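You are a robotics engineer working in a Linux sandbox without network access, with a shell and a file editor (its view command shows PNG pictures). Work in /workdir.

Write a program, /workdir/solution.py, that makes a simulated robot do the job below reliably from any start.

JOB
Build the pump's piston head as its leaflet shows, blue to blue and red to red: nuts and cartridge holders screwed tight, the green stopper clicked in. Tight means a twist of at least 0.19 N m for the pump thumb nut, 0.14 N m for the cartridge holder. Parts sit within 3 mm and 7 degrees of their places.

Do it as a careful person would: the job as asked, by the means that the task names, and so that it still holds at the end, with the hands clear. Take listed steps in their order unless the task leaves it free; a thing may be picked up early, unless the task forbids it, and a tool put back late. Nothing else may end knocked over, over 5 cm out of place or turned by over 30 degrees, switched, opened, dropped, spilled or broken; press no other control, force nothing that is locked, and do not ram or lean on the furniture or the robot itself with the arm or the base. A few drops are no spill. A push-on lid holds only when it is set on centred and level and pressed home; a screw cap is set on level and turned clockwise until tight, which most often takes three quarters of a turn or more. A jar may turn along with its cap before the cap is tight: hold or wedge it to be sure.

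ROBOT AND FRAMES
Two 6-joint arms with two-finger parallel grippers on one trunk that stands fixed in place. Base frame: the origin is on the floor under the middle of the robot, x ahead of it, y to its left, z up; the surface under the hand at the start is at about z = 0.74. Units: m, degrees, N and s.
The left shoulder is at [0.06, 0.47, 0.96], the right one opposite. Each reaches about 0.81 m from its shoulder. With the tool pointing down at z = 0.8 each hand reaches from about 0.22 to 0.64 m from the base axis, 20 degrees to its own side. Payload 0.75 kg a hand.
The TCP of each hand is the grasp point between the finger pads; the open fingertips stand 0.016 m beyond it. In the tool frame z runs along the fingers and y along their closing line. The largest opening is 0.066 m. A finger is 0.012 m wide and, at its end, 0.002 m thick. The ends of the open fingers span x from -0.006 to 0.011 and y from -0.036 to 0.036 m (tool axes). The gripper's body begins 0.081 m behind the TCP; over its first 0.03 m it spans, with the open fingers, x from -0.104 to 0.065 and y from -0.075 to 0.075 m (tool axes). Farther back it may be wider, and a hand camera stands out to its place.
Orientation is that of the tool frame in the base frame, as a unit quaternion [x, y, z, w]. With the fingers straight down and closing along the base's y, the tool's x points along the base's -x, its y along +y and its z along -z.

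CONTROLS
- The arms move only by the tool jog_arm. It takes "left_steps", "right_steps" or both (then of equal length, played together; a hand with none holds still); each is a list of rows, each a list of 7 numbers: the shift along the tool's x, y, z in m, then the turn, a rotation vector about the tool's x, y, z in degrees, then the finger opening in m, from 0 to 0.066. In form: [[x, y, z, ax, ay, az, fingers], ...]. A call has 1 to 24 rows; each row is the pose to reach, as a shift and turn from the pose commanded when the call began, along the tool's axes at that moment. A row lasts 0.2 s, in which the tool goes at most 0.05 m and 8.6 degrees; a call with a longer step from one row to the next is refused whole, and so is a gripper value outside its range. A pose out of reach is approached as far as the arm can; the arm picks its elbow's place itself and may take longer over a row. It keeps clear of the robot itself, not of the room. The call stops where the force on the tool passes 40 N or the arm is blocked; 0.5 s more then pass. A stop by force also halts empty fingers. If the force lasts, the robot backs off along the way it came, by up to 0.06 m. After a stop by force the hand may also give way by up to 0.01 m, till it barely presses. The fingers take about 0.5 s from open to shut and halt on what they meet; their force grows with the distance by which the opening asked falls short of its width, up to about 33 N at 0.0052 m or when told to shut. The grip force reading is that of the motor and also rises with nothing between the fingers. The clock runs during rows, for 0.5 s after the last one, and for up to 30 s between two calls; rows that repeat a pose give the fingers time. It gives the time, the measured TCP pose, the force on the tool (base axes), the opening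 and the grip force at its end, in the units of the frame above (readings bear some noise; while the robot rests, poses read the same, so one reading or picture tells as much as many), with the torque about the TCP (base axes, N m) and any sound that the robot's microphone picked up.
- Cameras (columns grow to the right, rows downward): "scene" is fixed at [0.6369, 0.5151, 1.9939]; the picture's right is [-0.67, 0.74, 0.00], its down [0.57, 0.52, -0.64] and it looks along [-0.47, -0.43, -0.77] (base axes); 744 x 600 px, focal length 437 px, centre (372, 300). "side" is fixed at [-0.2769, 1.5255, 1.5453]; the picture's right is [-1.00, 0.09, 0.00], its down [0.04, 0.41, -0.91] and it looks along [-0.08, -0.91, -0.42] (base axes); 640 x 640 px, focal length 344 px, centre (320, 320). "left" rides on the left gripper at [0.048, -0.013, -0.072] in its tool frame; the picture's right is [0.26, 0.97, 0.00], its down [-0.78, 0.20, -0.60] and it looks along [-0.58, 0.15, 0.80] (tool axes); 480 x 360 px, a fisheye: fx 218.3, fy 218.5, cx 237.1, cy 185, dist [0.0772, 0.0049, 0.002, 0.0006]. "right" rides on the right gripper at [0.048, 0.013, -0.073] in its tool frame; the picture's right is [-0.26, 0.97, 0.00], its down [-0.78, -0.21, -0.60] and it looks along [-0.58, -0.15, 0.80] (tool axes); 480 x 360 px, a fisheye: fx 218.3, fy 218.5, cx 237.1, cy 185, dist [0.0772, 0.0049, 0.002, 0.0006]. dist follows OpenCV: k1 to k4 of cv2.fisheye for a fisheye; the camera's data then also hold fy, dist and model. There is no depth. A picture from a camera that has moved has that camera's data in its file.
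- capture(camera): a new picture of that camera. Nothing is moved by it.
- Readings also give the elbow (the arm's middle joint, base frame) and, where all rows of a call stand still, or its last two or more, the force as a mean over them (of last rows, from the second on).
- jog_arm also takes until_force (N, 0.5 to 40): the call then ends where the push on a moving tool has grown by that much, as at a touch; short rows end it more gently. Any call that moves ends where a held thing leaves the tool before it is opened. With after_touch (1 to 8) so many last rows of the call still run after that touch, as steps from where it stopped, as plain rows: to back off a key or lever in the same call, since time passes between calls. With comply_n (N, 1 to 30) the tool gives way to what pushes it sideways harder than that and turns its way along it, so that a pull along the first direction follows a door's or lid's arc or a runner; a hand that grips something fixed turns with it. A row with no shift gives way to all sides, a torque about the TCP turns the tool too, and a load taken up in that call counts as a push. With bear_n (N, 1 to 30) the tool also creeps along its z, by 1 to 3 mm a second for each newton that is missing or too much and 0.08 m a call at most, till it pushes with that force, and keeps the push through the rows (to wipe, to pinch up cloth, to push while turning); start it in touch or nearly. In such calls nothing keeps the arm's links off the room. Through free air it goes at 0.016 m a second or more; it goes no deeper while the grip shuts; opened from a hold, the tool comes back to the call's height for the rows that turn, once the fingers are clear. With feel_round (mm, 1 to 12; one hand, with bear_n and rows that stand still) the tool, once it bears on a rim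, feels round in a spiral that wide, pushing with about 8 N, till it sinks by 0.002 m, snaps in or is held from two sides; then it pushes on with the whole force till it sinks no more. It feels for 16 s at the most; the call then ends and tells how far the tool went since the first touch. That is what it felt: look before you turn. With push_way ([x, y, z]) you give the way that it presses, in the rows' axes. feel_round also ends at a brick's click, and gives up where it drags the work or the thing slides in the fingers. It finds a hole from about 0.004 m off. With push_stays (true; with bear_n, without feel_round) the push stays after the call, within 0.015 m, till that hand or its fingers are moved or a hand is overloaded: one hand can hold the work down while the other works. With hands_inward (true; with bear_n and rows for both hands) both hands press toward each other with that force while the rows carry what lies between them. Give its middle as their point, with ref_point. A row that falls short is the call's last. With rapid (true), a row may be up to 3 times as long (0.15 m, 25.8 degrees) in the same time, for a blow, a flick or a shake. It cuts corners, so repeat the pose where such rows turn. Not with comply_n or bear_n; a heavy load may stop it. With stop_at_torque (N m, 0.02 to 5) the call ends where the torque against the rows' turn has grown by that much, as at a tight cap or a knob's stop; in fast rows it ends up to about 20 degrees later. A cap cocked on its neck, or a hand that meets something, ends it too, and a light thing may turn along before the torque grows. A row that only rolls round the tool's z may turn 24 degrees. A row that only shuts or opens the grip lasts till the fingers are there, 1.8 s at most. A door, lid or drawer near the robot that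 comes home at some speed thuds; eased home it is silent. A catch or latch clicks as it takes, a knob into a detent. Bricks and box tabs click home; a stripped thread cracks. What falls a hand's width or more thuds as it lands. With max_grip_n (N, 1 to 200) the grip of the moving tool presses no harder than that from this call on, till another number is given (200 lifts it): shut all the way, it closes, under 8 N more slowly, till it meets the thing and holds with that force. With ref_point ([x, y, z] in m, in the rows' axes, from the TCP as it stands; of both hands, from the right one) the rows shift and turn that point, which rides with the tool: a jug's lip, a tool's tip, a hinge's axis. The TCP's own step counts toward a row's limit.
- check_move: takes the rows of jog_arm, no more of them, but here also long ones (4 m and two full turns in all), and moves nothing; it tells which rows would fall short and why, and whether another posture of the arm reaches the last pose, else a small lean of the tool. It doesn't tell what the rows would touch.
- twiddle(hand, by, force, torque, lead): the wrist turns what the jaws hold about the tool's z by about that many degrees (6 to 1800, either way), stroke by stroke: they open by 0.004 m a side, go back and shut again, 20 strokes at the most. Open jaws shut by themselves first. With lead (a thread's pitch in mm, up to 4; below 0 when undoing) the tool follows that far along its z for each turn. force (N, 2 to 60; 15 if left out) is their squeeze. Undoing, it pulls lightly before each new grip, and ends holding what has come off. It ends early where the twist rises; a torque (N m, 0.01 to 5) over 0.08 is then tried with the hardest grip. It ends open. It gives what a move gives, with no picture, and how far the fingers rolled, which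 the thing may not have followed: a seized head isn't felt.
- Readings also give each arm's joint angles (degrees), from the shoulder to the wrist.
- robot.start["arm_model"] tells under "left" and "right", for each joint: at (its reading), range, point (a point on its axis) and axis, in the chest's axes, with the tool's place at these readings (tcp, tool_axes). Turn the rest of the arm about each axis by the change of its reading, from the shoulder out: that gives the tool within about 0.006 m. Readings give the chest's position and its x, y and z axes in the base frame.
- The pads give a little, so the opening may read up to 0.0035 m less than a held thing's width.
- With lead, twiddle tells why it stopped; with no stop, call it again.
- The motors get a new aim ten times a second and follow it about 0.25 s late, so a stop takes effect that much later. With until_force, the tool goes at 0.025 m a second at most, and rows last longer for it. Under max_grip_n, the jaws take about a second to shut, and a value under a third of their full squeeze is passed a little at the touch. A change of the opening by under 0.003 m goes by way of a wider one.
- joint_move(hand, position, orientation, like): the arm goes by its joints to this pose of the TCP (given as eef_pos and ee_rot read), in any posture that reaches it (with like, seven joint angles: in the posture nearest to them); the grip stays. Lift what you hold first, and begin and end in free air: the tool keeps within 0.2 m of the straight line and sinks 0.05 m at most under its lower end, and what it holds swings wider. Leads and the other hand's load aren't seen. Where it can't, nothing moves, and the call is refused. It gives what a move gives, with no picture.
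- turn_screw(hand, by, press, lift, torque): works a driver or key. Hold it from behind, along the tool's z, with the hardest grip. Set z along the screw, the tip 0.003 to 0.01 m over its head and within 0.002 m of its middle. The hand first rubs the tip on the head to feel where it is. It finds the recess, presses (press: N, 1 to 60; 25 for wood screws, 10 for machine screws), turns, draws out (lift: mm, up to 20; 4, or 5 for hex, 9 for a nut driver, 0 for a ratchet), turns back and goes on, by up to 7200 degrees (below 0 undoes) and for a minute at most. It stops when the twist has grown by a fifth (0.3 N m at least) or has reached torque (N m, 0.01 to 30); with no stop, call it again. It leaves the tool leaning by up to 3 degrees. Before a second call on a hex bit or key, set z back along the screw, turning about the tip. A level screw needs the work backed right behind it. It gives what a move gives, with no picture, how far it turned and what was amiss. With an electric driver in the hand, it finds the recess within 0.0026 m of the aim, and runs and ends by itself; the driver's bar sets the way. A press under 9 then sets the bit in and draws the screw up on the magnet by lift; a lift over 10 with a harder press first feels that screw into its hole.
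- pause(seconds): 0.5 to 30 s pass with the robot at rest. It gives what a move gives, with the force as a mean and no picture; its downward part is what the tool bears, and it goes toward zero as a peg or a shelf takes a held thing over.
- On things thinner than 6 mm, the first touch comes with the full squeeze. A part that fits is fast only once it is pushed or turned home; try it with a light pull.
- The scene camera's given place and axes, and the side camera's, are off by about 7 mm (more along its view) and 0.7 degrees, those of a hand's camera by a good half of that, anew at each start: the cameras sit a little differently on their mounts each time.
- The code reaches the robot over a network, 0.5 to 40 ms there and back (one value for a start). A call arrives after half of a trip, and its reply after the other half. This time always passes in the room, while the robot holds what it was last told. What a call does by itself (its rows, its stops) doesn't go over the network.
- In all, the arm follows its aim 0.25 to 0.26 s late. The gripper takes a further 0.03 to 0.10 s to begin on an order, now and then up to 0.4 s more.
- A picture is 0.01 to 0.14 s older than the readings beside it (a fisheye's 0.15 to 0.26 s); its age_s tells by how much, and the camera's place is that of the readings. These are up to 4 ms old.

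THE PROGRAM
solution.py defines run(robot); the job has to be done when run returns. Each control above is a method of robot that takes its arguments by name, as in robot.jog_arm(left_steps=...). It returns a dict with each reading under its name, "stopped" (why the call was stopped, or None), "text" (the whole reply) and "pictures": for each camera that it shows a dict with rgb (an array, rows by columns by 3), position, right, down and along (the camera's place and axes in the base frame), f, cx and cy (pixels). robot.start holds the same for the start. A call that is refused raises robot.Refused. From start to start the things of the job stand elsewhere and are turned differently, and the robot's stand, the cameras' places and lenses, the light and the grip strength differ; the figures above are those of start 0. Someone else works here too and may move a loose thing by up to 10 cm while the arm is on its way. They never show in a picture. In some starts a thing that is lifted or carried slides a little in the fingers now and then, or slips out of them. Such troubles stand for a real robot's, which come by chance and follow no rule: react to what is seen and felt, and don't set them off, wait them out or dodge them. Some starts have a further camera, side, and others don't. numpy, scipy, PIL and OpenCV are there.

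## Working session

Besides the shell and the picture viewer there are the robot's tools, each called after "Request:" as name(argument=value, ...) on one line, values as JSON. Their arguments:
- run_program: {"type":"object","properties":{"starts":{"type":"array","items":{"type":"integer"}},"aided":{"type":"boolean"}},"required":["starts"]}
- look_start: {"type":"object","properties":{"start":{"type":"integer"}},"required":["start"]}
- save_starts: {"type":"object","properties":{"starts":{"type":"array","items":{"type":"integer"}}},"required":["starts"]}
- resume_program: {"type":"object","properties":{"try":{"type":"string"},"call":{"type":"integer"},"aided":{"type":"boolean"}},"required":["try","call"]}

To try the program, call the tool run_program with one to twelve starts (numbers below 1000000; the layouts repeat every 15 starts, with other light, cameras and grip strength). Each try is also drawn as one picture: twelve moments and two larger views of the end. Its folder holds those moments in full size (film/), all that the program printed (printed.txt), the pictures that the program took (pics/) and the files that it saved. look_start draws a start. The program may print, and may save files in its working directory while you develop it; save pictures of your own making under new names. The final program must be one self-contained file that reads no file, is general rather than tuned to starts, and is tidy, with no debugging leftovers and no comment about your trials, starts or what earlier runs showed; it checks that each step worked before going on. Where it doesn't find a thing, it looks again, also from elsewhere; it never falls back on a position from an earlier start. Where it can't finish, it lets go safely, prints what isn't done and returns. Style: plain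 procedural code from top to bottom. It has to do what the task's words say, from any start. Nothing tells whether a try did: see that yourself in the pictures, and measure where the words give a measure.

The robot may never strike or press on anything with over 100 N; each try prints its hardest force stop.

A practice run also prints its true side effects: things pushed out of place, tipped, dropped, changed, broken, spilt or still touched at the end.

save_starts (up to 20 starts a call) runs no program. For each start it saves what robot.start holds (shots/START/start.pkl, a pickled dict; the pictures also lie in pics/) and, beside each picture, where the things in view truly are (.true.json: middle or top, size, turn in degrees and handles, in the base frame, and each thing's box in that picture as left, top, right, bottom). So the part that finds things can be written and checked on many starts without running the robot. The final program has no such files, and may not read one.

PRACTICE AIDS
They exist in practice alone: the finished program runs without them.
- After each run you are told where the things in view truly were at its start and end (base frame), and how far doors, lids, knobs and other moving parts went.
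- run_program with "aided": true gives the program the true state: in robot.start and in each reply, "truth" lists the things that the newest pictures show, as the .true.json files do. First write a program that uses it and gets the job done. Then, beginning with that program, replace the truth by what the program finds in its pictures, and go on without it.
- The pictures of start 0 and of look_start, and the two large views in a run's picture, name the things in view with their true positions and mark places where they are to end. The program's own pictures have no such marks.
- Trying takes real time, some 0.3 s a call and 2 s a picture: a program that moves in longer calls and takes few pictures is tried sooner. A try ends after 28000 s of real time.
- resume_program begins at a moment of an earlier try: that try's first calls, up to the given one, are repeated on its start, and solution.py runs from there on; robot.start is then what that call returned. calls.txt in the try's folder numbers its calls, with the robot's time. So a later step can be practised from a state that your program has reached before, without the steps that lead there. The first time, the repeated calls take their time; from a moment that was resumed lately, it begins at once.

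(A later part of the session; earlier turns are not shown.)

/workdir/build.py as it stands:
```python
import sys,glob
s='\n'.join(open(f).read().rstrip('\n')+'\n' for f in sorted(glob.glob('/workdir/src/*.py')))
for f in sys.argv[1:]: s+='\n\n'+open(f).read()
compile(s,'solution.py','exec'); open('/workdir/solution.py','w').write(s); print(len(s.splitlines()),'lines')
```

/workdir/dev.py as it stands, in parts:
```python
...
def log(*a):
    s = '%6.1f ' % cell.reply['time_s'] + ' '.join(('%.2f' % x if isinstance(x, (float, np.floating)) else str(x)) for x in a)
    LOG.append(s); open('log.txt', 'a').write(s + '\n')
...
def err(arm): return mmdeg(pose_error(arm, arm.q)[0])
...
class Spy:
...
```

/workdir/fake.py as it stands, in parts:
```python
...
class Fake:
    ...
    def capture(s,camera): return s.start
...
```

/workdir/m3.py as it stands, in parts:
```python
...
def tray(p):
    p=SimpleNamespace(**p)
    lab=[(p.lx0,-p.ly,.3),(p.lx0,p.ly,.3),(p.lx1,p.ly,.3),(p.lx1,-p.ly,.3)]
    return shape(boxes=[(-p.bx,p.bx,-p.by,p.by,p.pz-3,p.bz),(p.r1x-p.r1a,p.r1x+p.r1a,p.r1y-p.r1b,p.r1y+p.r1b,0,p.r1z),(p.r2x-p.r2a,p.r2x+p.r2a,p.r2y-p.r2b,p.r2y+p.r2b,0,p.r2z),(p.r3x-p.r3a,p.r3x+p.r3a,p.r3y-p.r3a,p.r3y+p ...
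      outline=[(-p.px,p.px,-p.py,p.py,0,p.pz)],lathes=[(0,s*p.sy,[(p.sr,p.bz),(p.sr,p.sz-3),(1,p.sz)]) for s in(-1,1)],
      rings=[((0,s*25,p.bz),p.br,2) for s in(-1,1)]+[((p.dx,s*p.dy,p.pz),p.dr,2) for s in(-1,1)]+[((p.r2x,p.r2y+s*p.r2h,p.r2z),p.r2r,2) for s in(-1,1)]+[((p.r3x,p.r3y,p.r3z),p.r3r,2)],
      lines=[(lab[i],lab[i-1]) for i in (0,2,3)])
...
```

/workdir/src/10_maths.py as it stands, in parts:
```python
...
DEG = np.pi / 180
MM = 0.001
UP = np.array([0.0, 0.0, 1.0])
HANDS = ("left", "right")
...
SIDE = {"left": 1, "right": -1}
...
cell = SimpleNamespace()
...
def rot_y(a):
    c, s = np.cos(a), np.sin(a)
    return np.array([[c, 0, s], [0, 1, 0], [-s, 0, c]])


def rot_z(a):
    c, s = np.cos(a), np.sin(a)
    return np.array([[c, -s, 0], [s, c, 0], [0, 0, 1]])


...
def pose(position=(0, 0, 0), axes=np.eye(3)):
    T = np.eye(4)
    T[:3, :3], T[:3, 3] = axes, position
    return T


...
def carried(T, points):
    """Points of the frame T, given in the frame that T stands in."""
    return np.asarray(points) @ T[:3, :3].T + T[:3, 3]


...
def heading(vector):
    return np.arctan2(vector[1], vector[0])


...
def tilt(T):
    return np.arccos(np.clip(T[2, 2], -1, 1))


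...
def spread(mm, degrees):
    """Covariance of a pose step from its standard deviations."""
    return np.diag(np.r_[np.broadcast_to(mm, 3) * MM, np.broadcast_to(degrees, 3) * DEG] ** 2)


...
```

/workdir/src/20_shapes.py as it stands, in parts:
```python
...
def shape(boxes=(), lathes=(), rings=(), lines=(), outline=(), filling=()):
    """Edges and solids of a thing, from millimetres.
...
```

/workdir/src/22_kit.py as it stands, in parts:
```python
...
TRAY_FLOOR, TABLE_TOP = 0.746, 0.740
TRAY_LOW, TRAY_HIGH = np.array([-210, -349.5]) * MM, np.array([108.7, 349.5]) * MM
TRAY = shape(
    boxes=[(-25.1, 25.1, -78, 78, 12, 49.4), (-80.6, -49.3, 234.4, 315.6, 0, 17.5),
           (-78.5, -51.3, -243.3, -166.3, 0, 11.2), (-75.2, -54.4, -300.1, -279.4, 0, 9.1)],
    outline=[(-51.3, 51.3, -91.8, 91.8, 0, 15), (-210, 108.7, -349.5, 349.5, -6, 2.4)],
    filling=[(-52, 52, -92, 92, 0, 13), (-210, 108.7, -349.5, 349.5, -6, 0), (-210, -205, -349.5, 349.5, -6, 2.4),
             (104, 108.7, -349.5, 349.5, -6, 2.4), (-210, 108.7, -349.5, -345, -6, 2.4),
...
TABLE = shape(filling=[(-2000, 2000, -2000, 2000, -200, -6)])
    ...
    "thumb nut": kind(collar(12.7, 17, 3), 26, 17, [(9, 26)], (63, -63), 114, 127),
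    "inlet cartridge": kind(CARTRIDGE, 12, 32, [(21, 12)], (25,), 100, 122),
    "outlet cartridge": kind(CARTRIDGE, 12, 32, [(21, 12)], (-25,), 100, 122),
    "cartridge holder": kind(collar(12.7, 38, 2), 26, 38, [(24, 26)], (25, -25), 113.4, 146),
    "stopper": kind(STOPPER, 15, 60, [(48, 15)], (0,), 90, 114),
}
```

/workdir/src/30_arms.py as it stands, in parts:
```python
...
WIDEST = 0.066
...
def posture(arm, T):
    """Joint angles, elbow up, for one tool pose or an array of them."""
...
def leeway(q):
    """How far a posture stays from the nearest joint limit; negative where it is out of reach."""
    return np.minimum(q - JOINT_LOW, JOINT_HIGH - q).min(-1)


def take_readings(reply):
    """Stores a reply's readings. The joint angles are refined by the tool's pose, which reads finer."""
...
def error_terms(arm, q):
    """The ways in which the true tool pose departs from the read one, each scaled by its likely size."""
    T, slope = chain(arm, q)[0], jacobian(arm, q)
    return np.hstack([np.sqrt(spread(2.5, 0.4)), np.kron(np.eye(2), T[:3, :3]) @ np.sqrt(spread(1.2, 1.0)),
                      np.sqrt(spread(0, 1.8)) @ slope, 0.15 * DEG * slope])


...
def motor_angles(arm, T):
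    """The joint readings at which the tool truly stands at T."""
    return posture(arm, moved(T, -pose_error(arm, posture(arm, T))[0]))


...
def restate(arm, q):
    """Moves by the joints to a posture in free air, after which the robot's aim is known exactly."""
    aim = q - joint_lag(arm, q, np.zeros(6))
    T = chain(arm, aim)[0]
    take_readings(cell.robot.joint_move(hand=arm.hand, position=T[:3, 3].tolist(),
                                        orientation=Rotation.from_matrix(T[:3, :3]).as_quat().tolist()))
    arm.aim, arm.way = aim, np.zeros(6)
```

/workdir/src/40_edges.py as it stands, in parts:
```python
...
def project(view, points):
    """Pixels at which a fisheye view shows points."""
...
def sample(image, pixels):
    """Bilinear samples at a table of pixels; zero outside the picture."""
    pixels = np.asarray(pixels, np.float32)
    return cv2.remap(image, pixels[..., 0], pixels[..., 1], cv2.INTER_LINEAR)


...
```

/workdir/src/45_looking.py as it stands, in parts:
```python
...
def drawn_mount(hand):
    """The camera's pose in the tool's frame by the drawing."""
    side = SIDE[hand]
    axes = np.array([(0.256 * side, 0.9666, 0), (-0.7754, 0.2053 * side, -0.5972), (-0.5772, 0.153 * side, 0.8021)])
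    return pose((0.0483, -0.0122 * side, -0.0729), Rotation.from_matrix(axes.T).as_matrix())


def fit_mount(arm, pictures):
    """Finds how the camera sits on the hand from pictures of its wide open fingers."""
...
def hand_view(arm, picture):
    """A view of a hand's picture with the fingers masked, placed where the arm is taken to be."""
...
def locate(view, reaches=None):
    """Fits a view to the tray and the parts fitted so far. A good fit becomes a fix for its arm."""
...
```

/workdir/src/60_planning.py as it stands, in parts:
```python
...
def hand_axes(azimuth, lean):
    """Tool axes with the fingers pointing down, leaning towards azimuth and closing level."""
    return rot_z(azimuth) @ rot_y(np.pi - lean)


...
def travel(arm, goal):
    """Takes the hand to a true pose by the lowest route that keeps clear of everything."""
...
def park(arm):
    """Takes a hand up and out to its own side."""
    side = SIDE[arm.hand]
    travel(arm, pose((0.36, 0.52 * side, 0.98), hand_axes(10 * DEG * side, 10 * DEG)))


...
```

View /workdir/v/a.png

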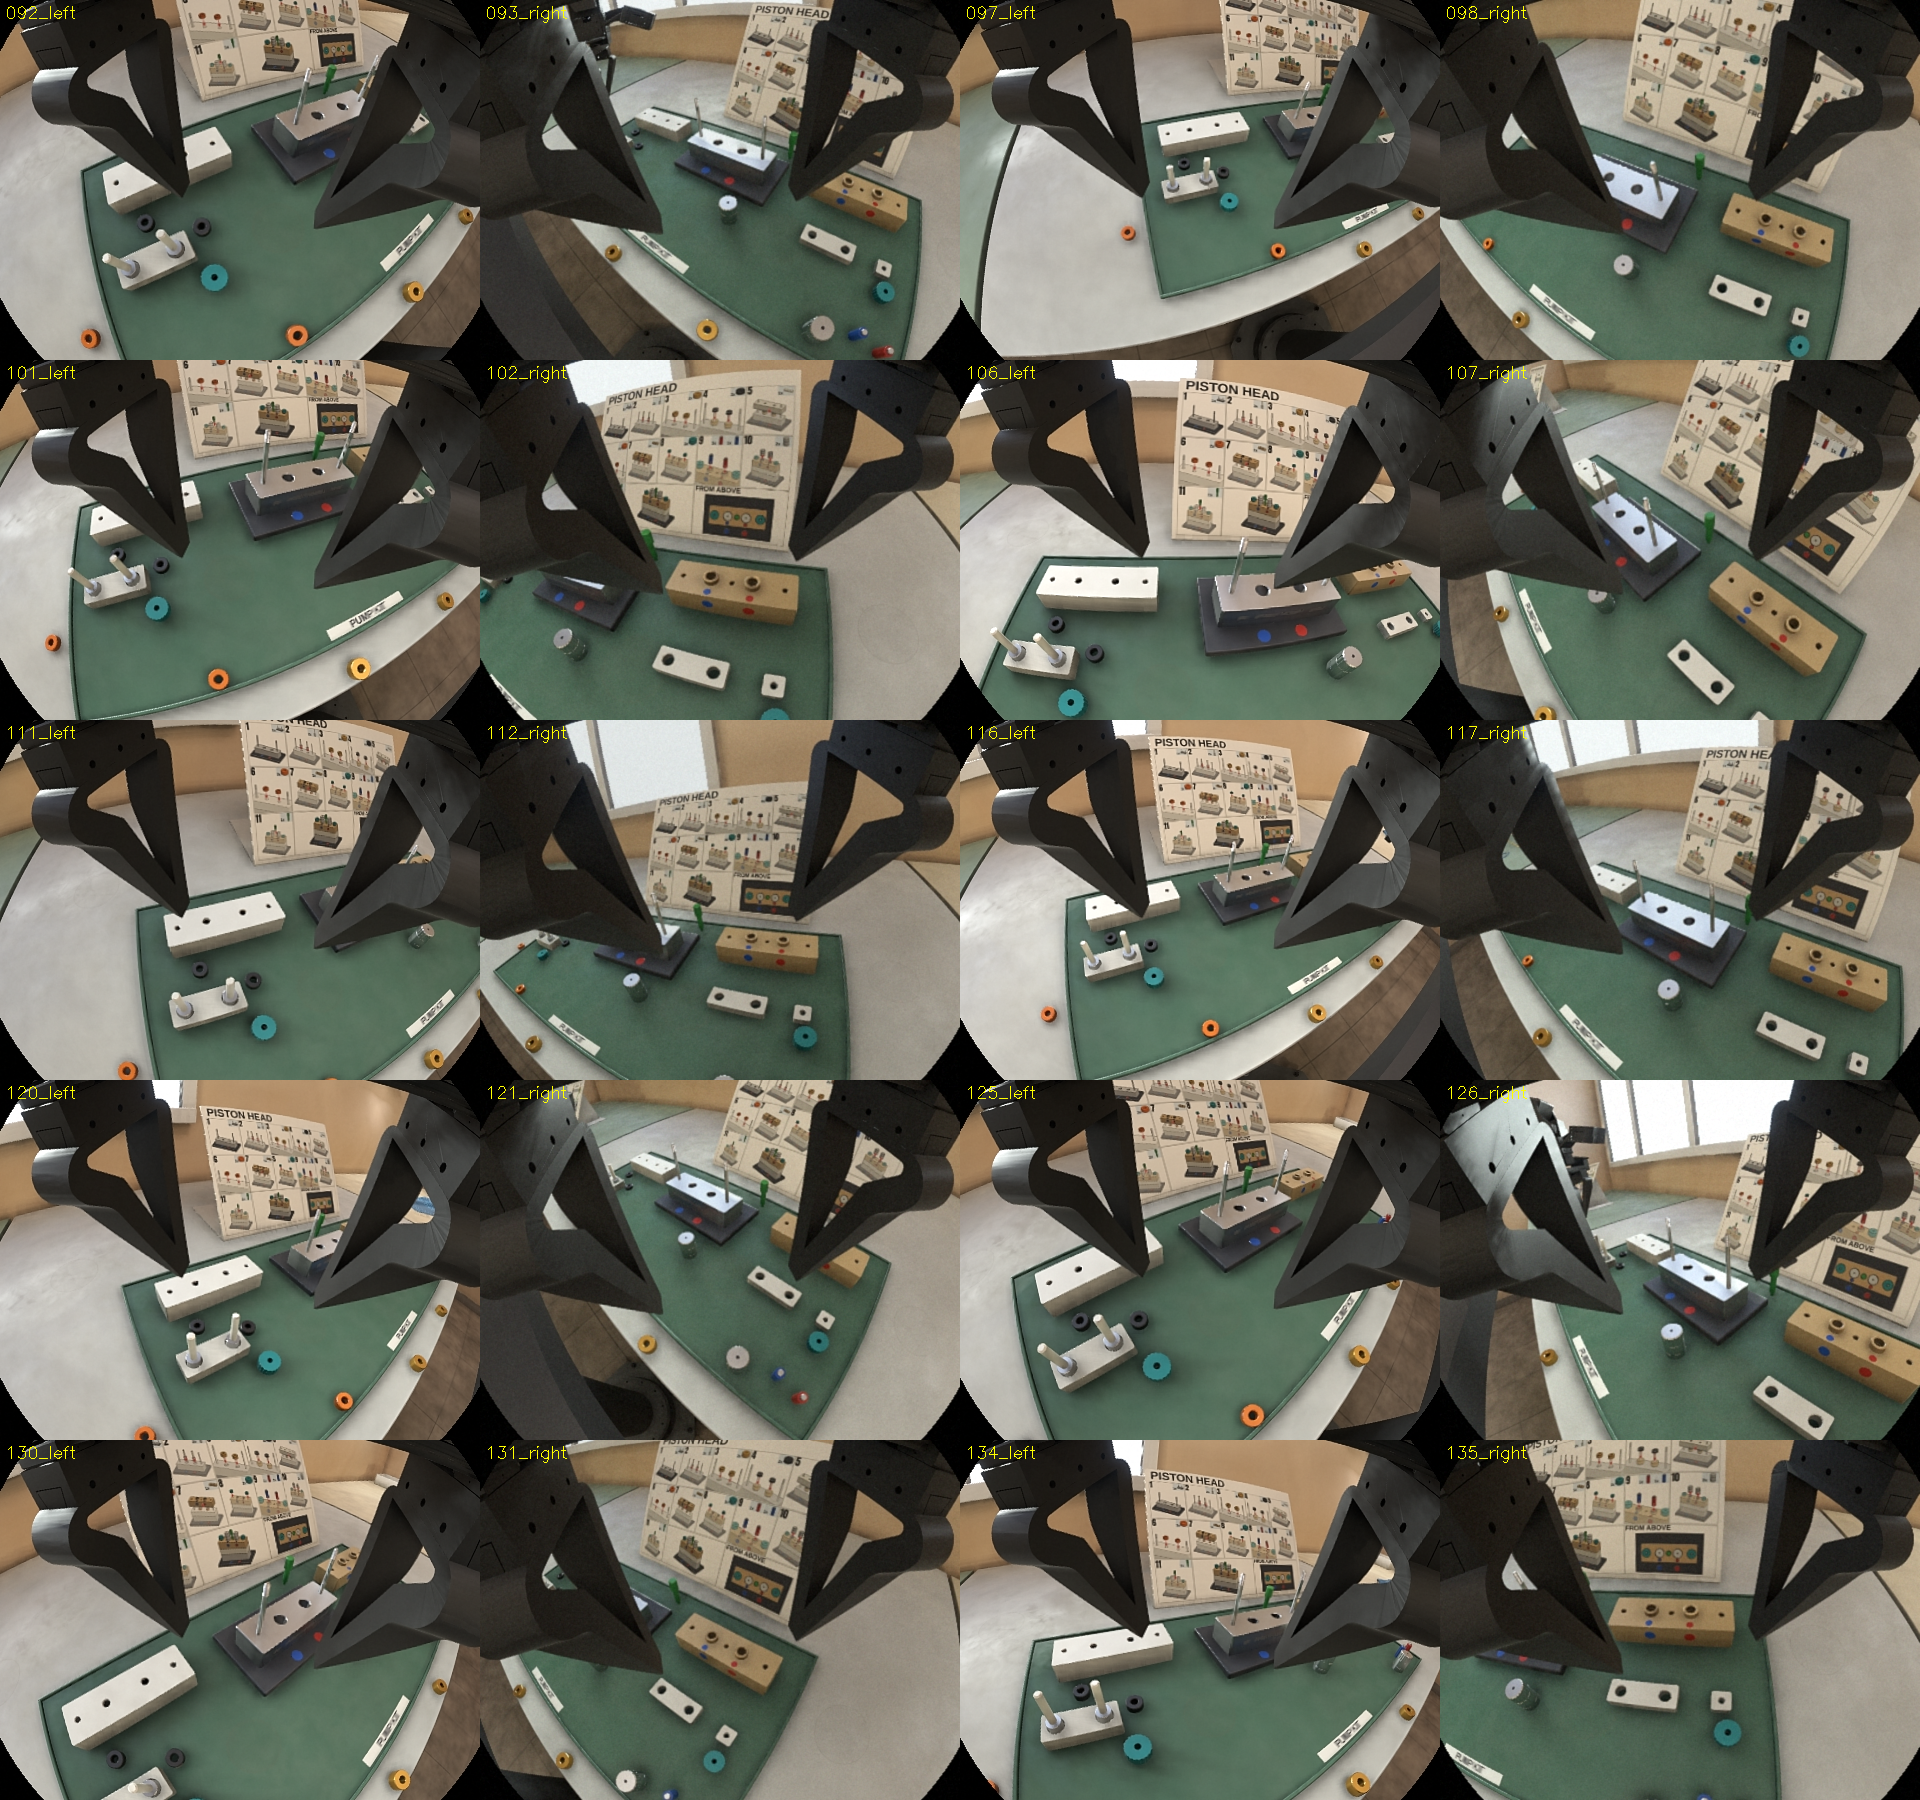

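View /workdir/v/b.png

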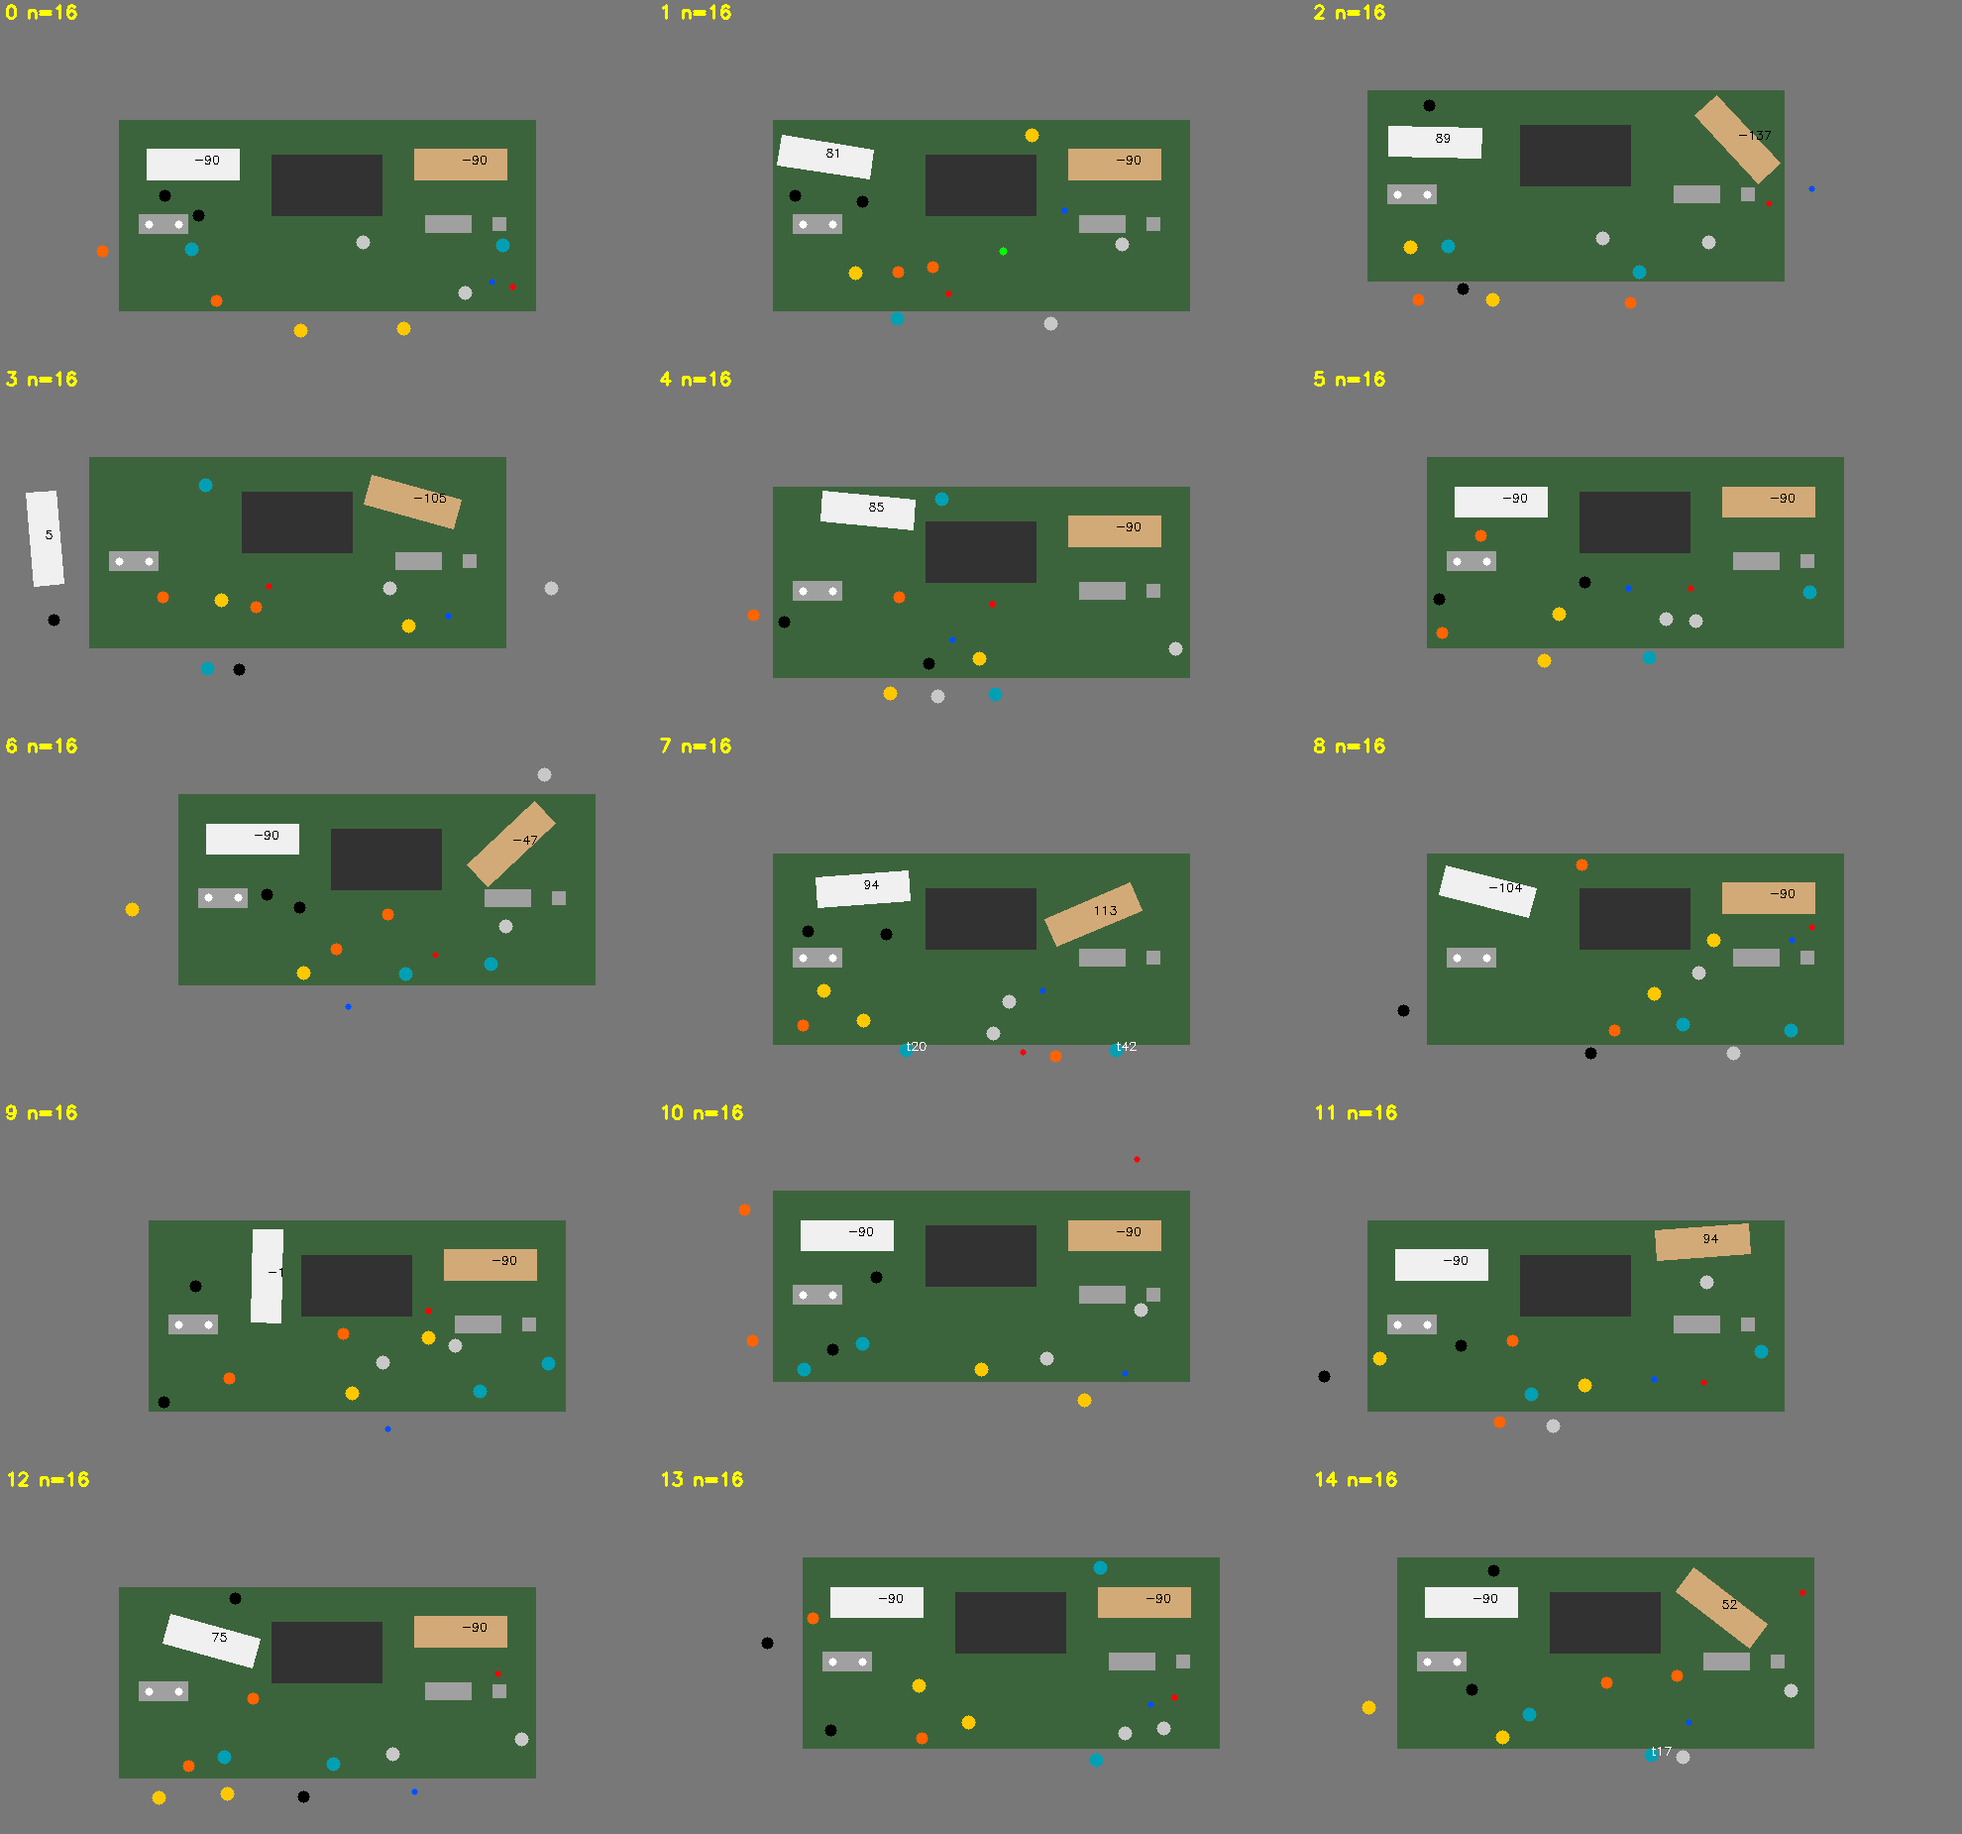

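```bash
cd /workdir && python3 - <<'E'
import re
p='src/22_kit.py'; s=open(p).read()
s=s.replace("(25,), 100, 122)","(25,), 104, 122)").replace("(-25,), 100, 122)","(-25,), 104, 122)").replace("113.4, 146)","114, 136)").replace("(0,), 90, 114)","(0,), 106, 114)")
open(p,'w').write(s)
p='src/30_arms.py'; s=open(p).read()
s=s.replace('''    return np.hstack([np.sqrt(spread(2.5, 0.4)), np.kron(np.eye(2), T[:3, :3]) @ np.sqrt(spread(1.2, 1.0)),
                      np.sqrt(spread(0, 1.8)) @ slope, 0.15 * DEG * slope])''','''    tray_turn = 1.5 * DEG * np.r_[np.cross(UP, T[:3, 3] - cell.tray.T[:3, 3]), UP]
    return np.c_[np.sqrt(spread((12, 12, 2.5), 0.4)), np.kron(np.eye(2), T[:3, :3]) @ np.sqrt(spread(1.2, 1.0)),
                 np.sqrt(spread(0, 1.8)) @ slope, 0.15 * DEG * slope, tray_turn]''')
open(p,'w').write(s)
E
cat > src/50_finding.py <<'E'

# ---------------------------------------------------------------- finding things

def plan_grid(low, high, pitch):
    """Places (x, y) of a map with x down its rows."""
    return np.dstack(np.meshgrid(*(np.arange(a, b, pitch) for a, b in zip(low, high)), indexing="ij"))


def find_tray(views):
    """The tray's pose, roughly, from where the views show green on the table; None if they show too little."""
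    pitch = 5 * MM
    places = plan_grid((0.1, -0.7), (0.95, 0.7), pitch)
    points = np.dstack([places, np.full(places.shape[:2], TRAY_FLOOR)])
    green, seen = 0, 0.5
    for view in views:
        pixels = project(view, points)
        (r, g, b), clear = np.moveaxis(sample(view.image, pixels), -1, 0), sample(view.clear, pixels)
        green, seen = green + clear * (((g > 1.2 * r) & (g > 1.05 * b)) - 0.3), seen + clear
    best, found = 0.15, None
    for yaw in np.arange(-30, 31) * DEG:
        local = plan_grid((-0.4, -0.4), (0.401, 0.401), pitch) @ rot_z(yaw)[:2, :2]
        inside = ((local > TRAY_LOW) & (local < TRAY_HIGH)).all(-1)
        score = cv2.filter2D(green / seen, -1, inside / inside.sum(), borderType=cv2.BORDER_CONSTANT)
        if score.max() > best:
            best, found = score.max(), pose(points.reshape(-1, 3)[score.argmax()], rot_z(yaw))
    return found


def viewpoint(arm, spot, height, swing=0.0):
    """The steepest tool pose at this height over the tray's floor that points at a spot, or None."""
    for lean in np.arange(-5, 61, 5) * DEG:
        axes = hand_axes(heading(spot - arm.shoulder) + swing, lean)
        T = pose(spot - axes[:, 2] * (TRAY_FLOOR + height - spot[2]) / np.cos(lean), axes)
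        if leeway(motor_angles(arm, T)) > 4 * DEG:
            return T
    return None
E
cat > s1.py <<'E'
def run(robot):
    cell.robot = robot = Spy(robot)
    cell.arms = {h: SimpleNamespace(hand=h, shoulder=np.array([.06, .47 * SIDE[h], .96]), fixes=[], lags=np.zeros((2, 6)), asked=WIDEST, load=None, mount=drawn_mount(h)) for h in HANDS}
    take_readings(robot.start); cell.parts = []; rec = []
    cell.tray = SimpleNamespace(T=np.eye(4), shape=TRAY)
    def shot(arm, p=None):
        p = p or robot.capture(camera=arm.hand)['pictures'][arm.hand]; rec.append((arm.hand, arm.q, arm.opening, p)); return p
    try:
        views = []
        for arm in cell.arms.values():
            s = SIDE[arm.hand]; p0 = shot(arm, robot.start['pictures'][arm.hand]); views.append(hand_view(arm, p0))
            restate(arm, posture(arm, pose((.36, .26 * s, 1.02), hand_axes(-15 * DEG * s, 0))))
            p1 = shot(arm); fit_mount(arm, [p0, p1]); views.append(hand_view(arm, p1))
        T = cell.tray.T = find_tray(views); log('tray', T[:3, 3] / MM, heading(T[:3, 0]) / DEG)
        cell.table = SimpleNamespace(T=T, shape=TABLE)
        cell.leaflet = SimpleNamespace(T=T @ pose((.15, 0, -.006), rot_y(35 * DEG)), shape=shape(filling=[(0, 10, -350, 350, 0, 320)]))
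        park(cell.arms['right'])
        for arm in cell.arms.values():
            s = SIDE[arm.hand]
            for i, (x, y) in enumerate([(-.1, .2), (-.1, .05), (-.22, .05), (-.22, .22), (-.22, .38), (-.08, .38), (.05, .38), (.05, .22), (.05, .06)]):
                G = viewpoint(arm, carried(T, (x, y * s, 0)), .22 if i == 0 else .18)
                if G is None: log('none', arm.hand, x, y); continue
                travel(arm, G); v = hand_view(arm, shot(arm)); locate(v, None if arm.fixes else (40, 16, 8, 3)); log(arm.hand, x, y, 180 - tilt(G) / DEG, v.match, v.support, err(arm))
            park(arm)
    except Exception: log(traceback.format_exc()); log(cell.reply['text'])
    pickle.dump(rec, open('rec.pkl', 'wb'))
E
python3 build.py dev.py s1.py && python3 fake.py 3; tail -5 /tmp/fake/log.txt
```

```text
972 lines
  32.6 right -0.22 0.38 5.00 0.56 107.88 [-21.2   34.39  -1.59  -3.59  -0.81  -9.04]
  34.5 right -0.08 0.38 5.00 0.30 85.75 [-22.45  25.48  -1.53  -3.7   -0.48  -9.27]
  36.0 right 0.05 0.38 5.00 0.23 25.49 [-22.04  20.12  -1.54  -3.07  -0.28  -9.8 ]
  37.7 right 0.05 0.22 5.00 0.17 69.82 [-13.63  20.81  -1.54  -2.88  -1.09  -9.94]
  39.4 right 0.05 0.06 15.00 0.16 82.10 [-6.13 22.9  -1.54 -1.93 -1.1  -9.98]
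```

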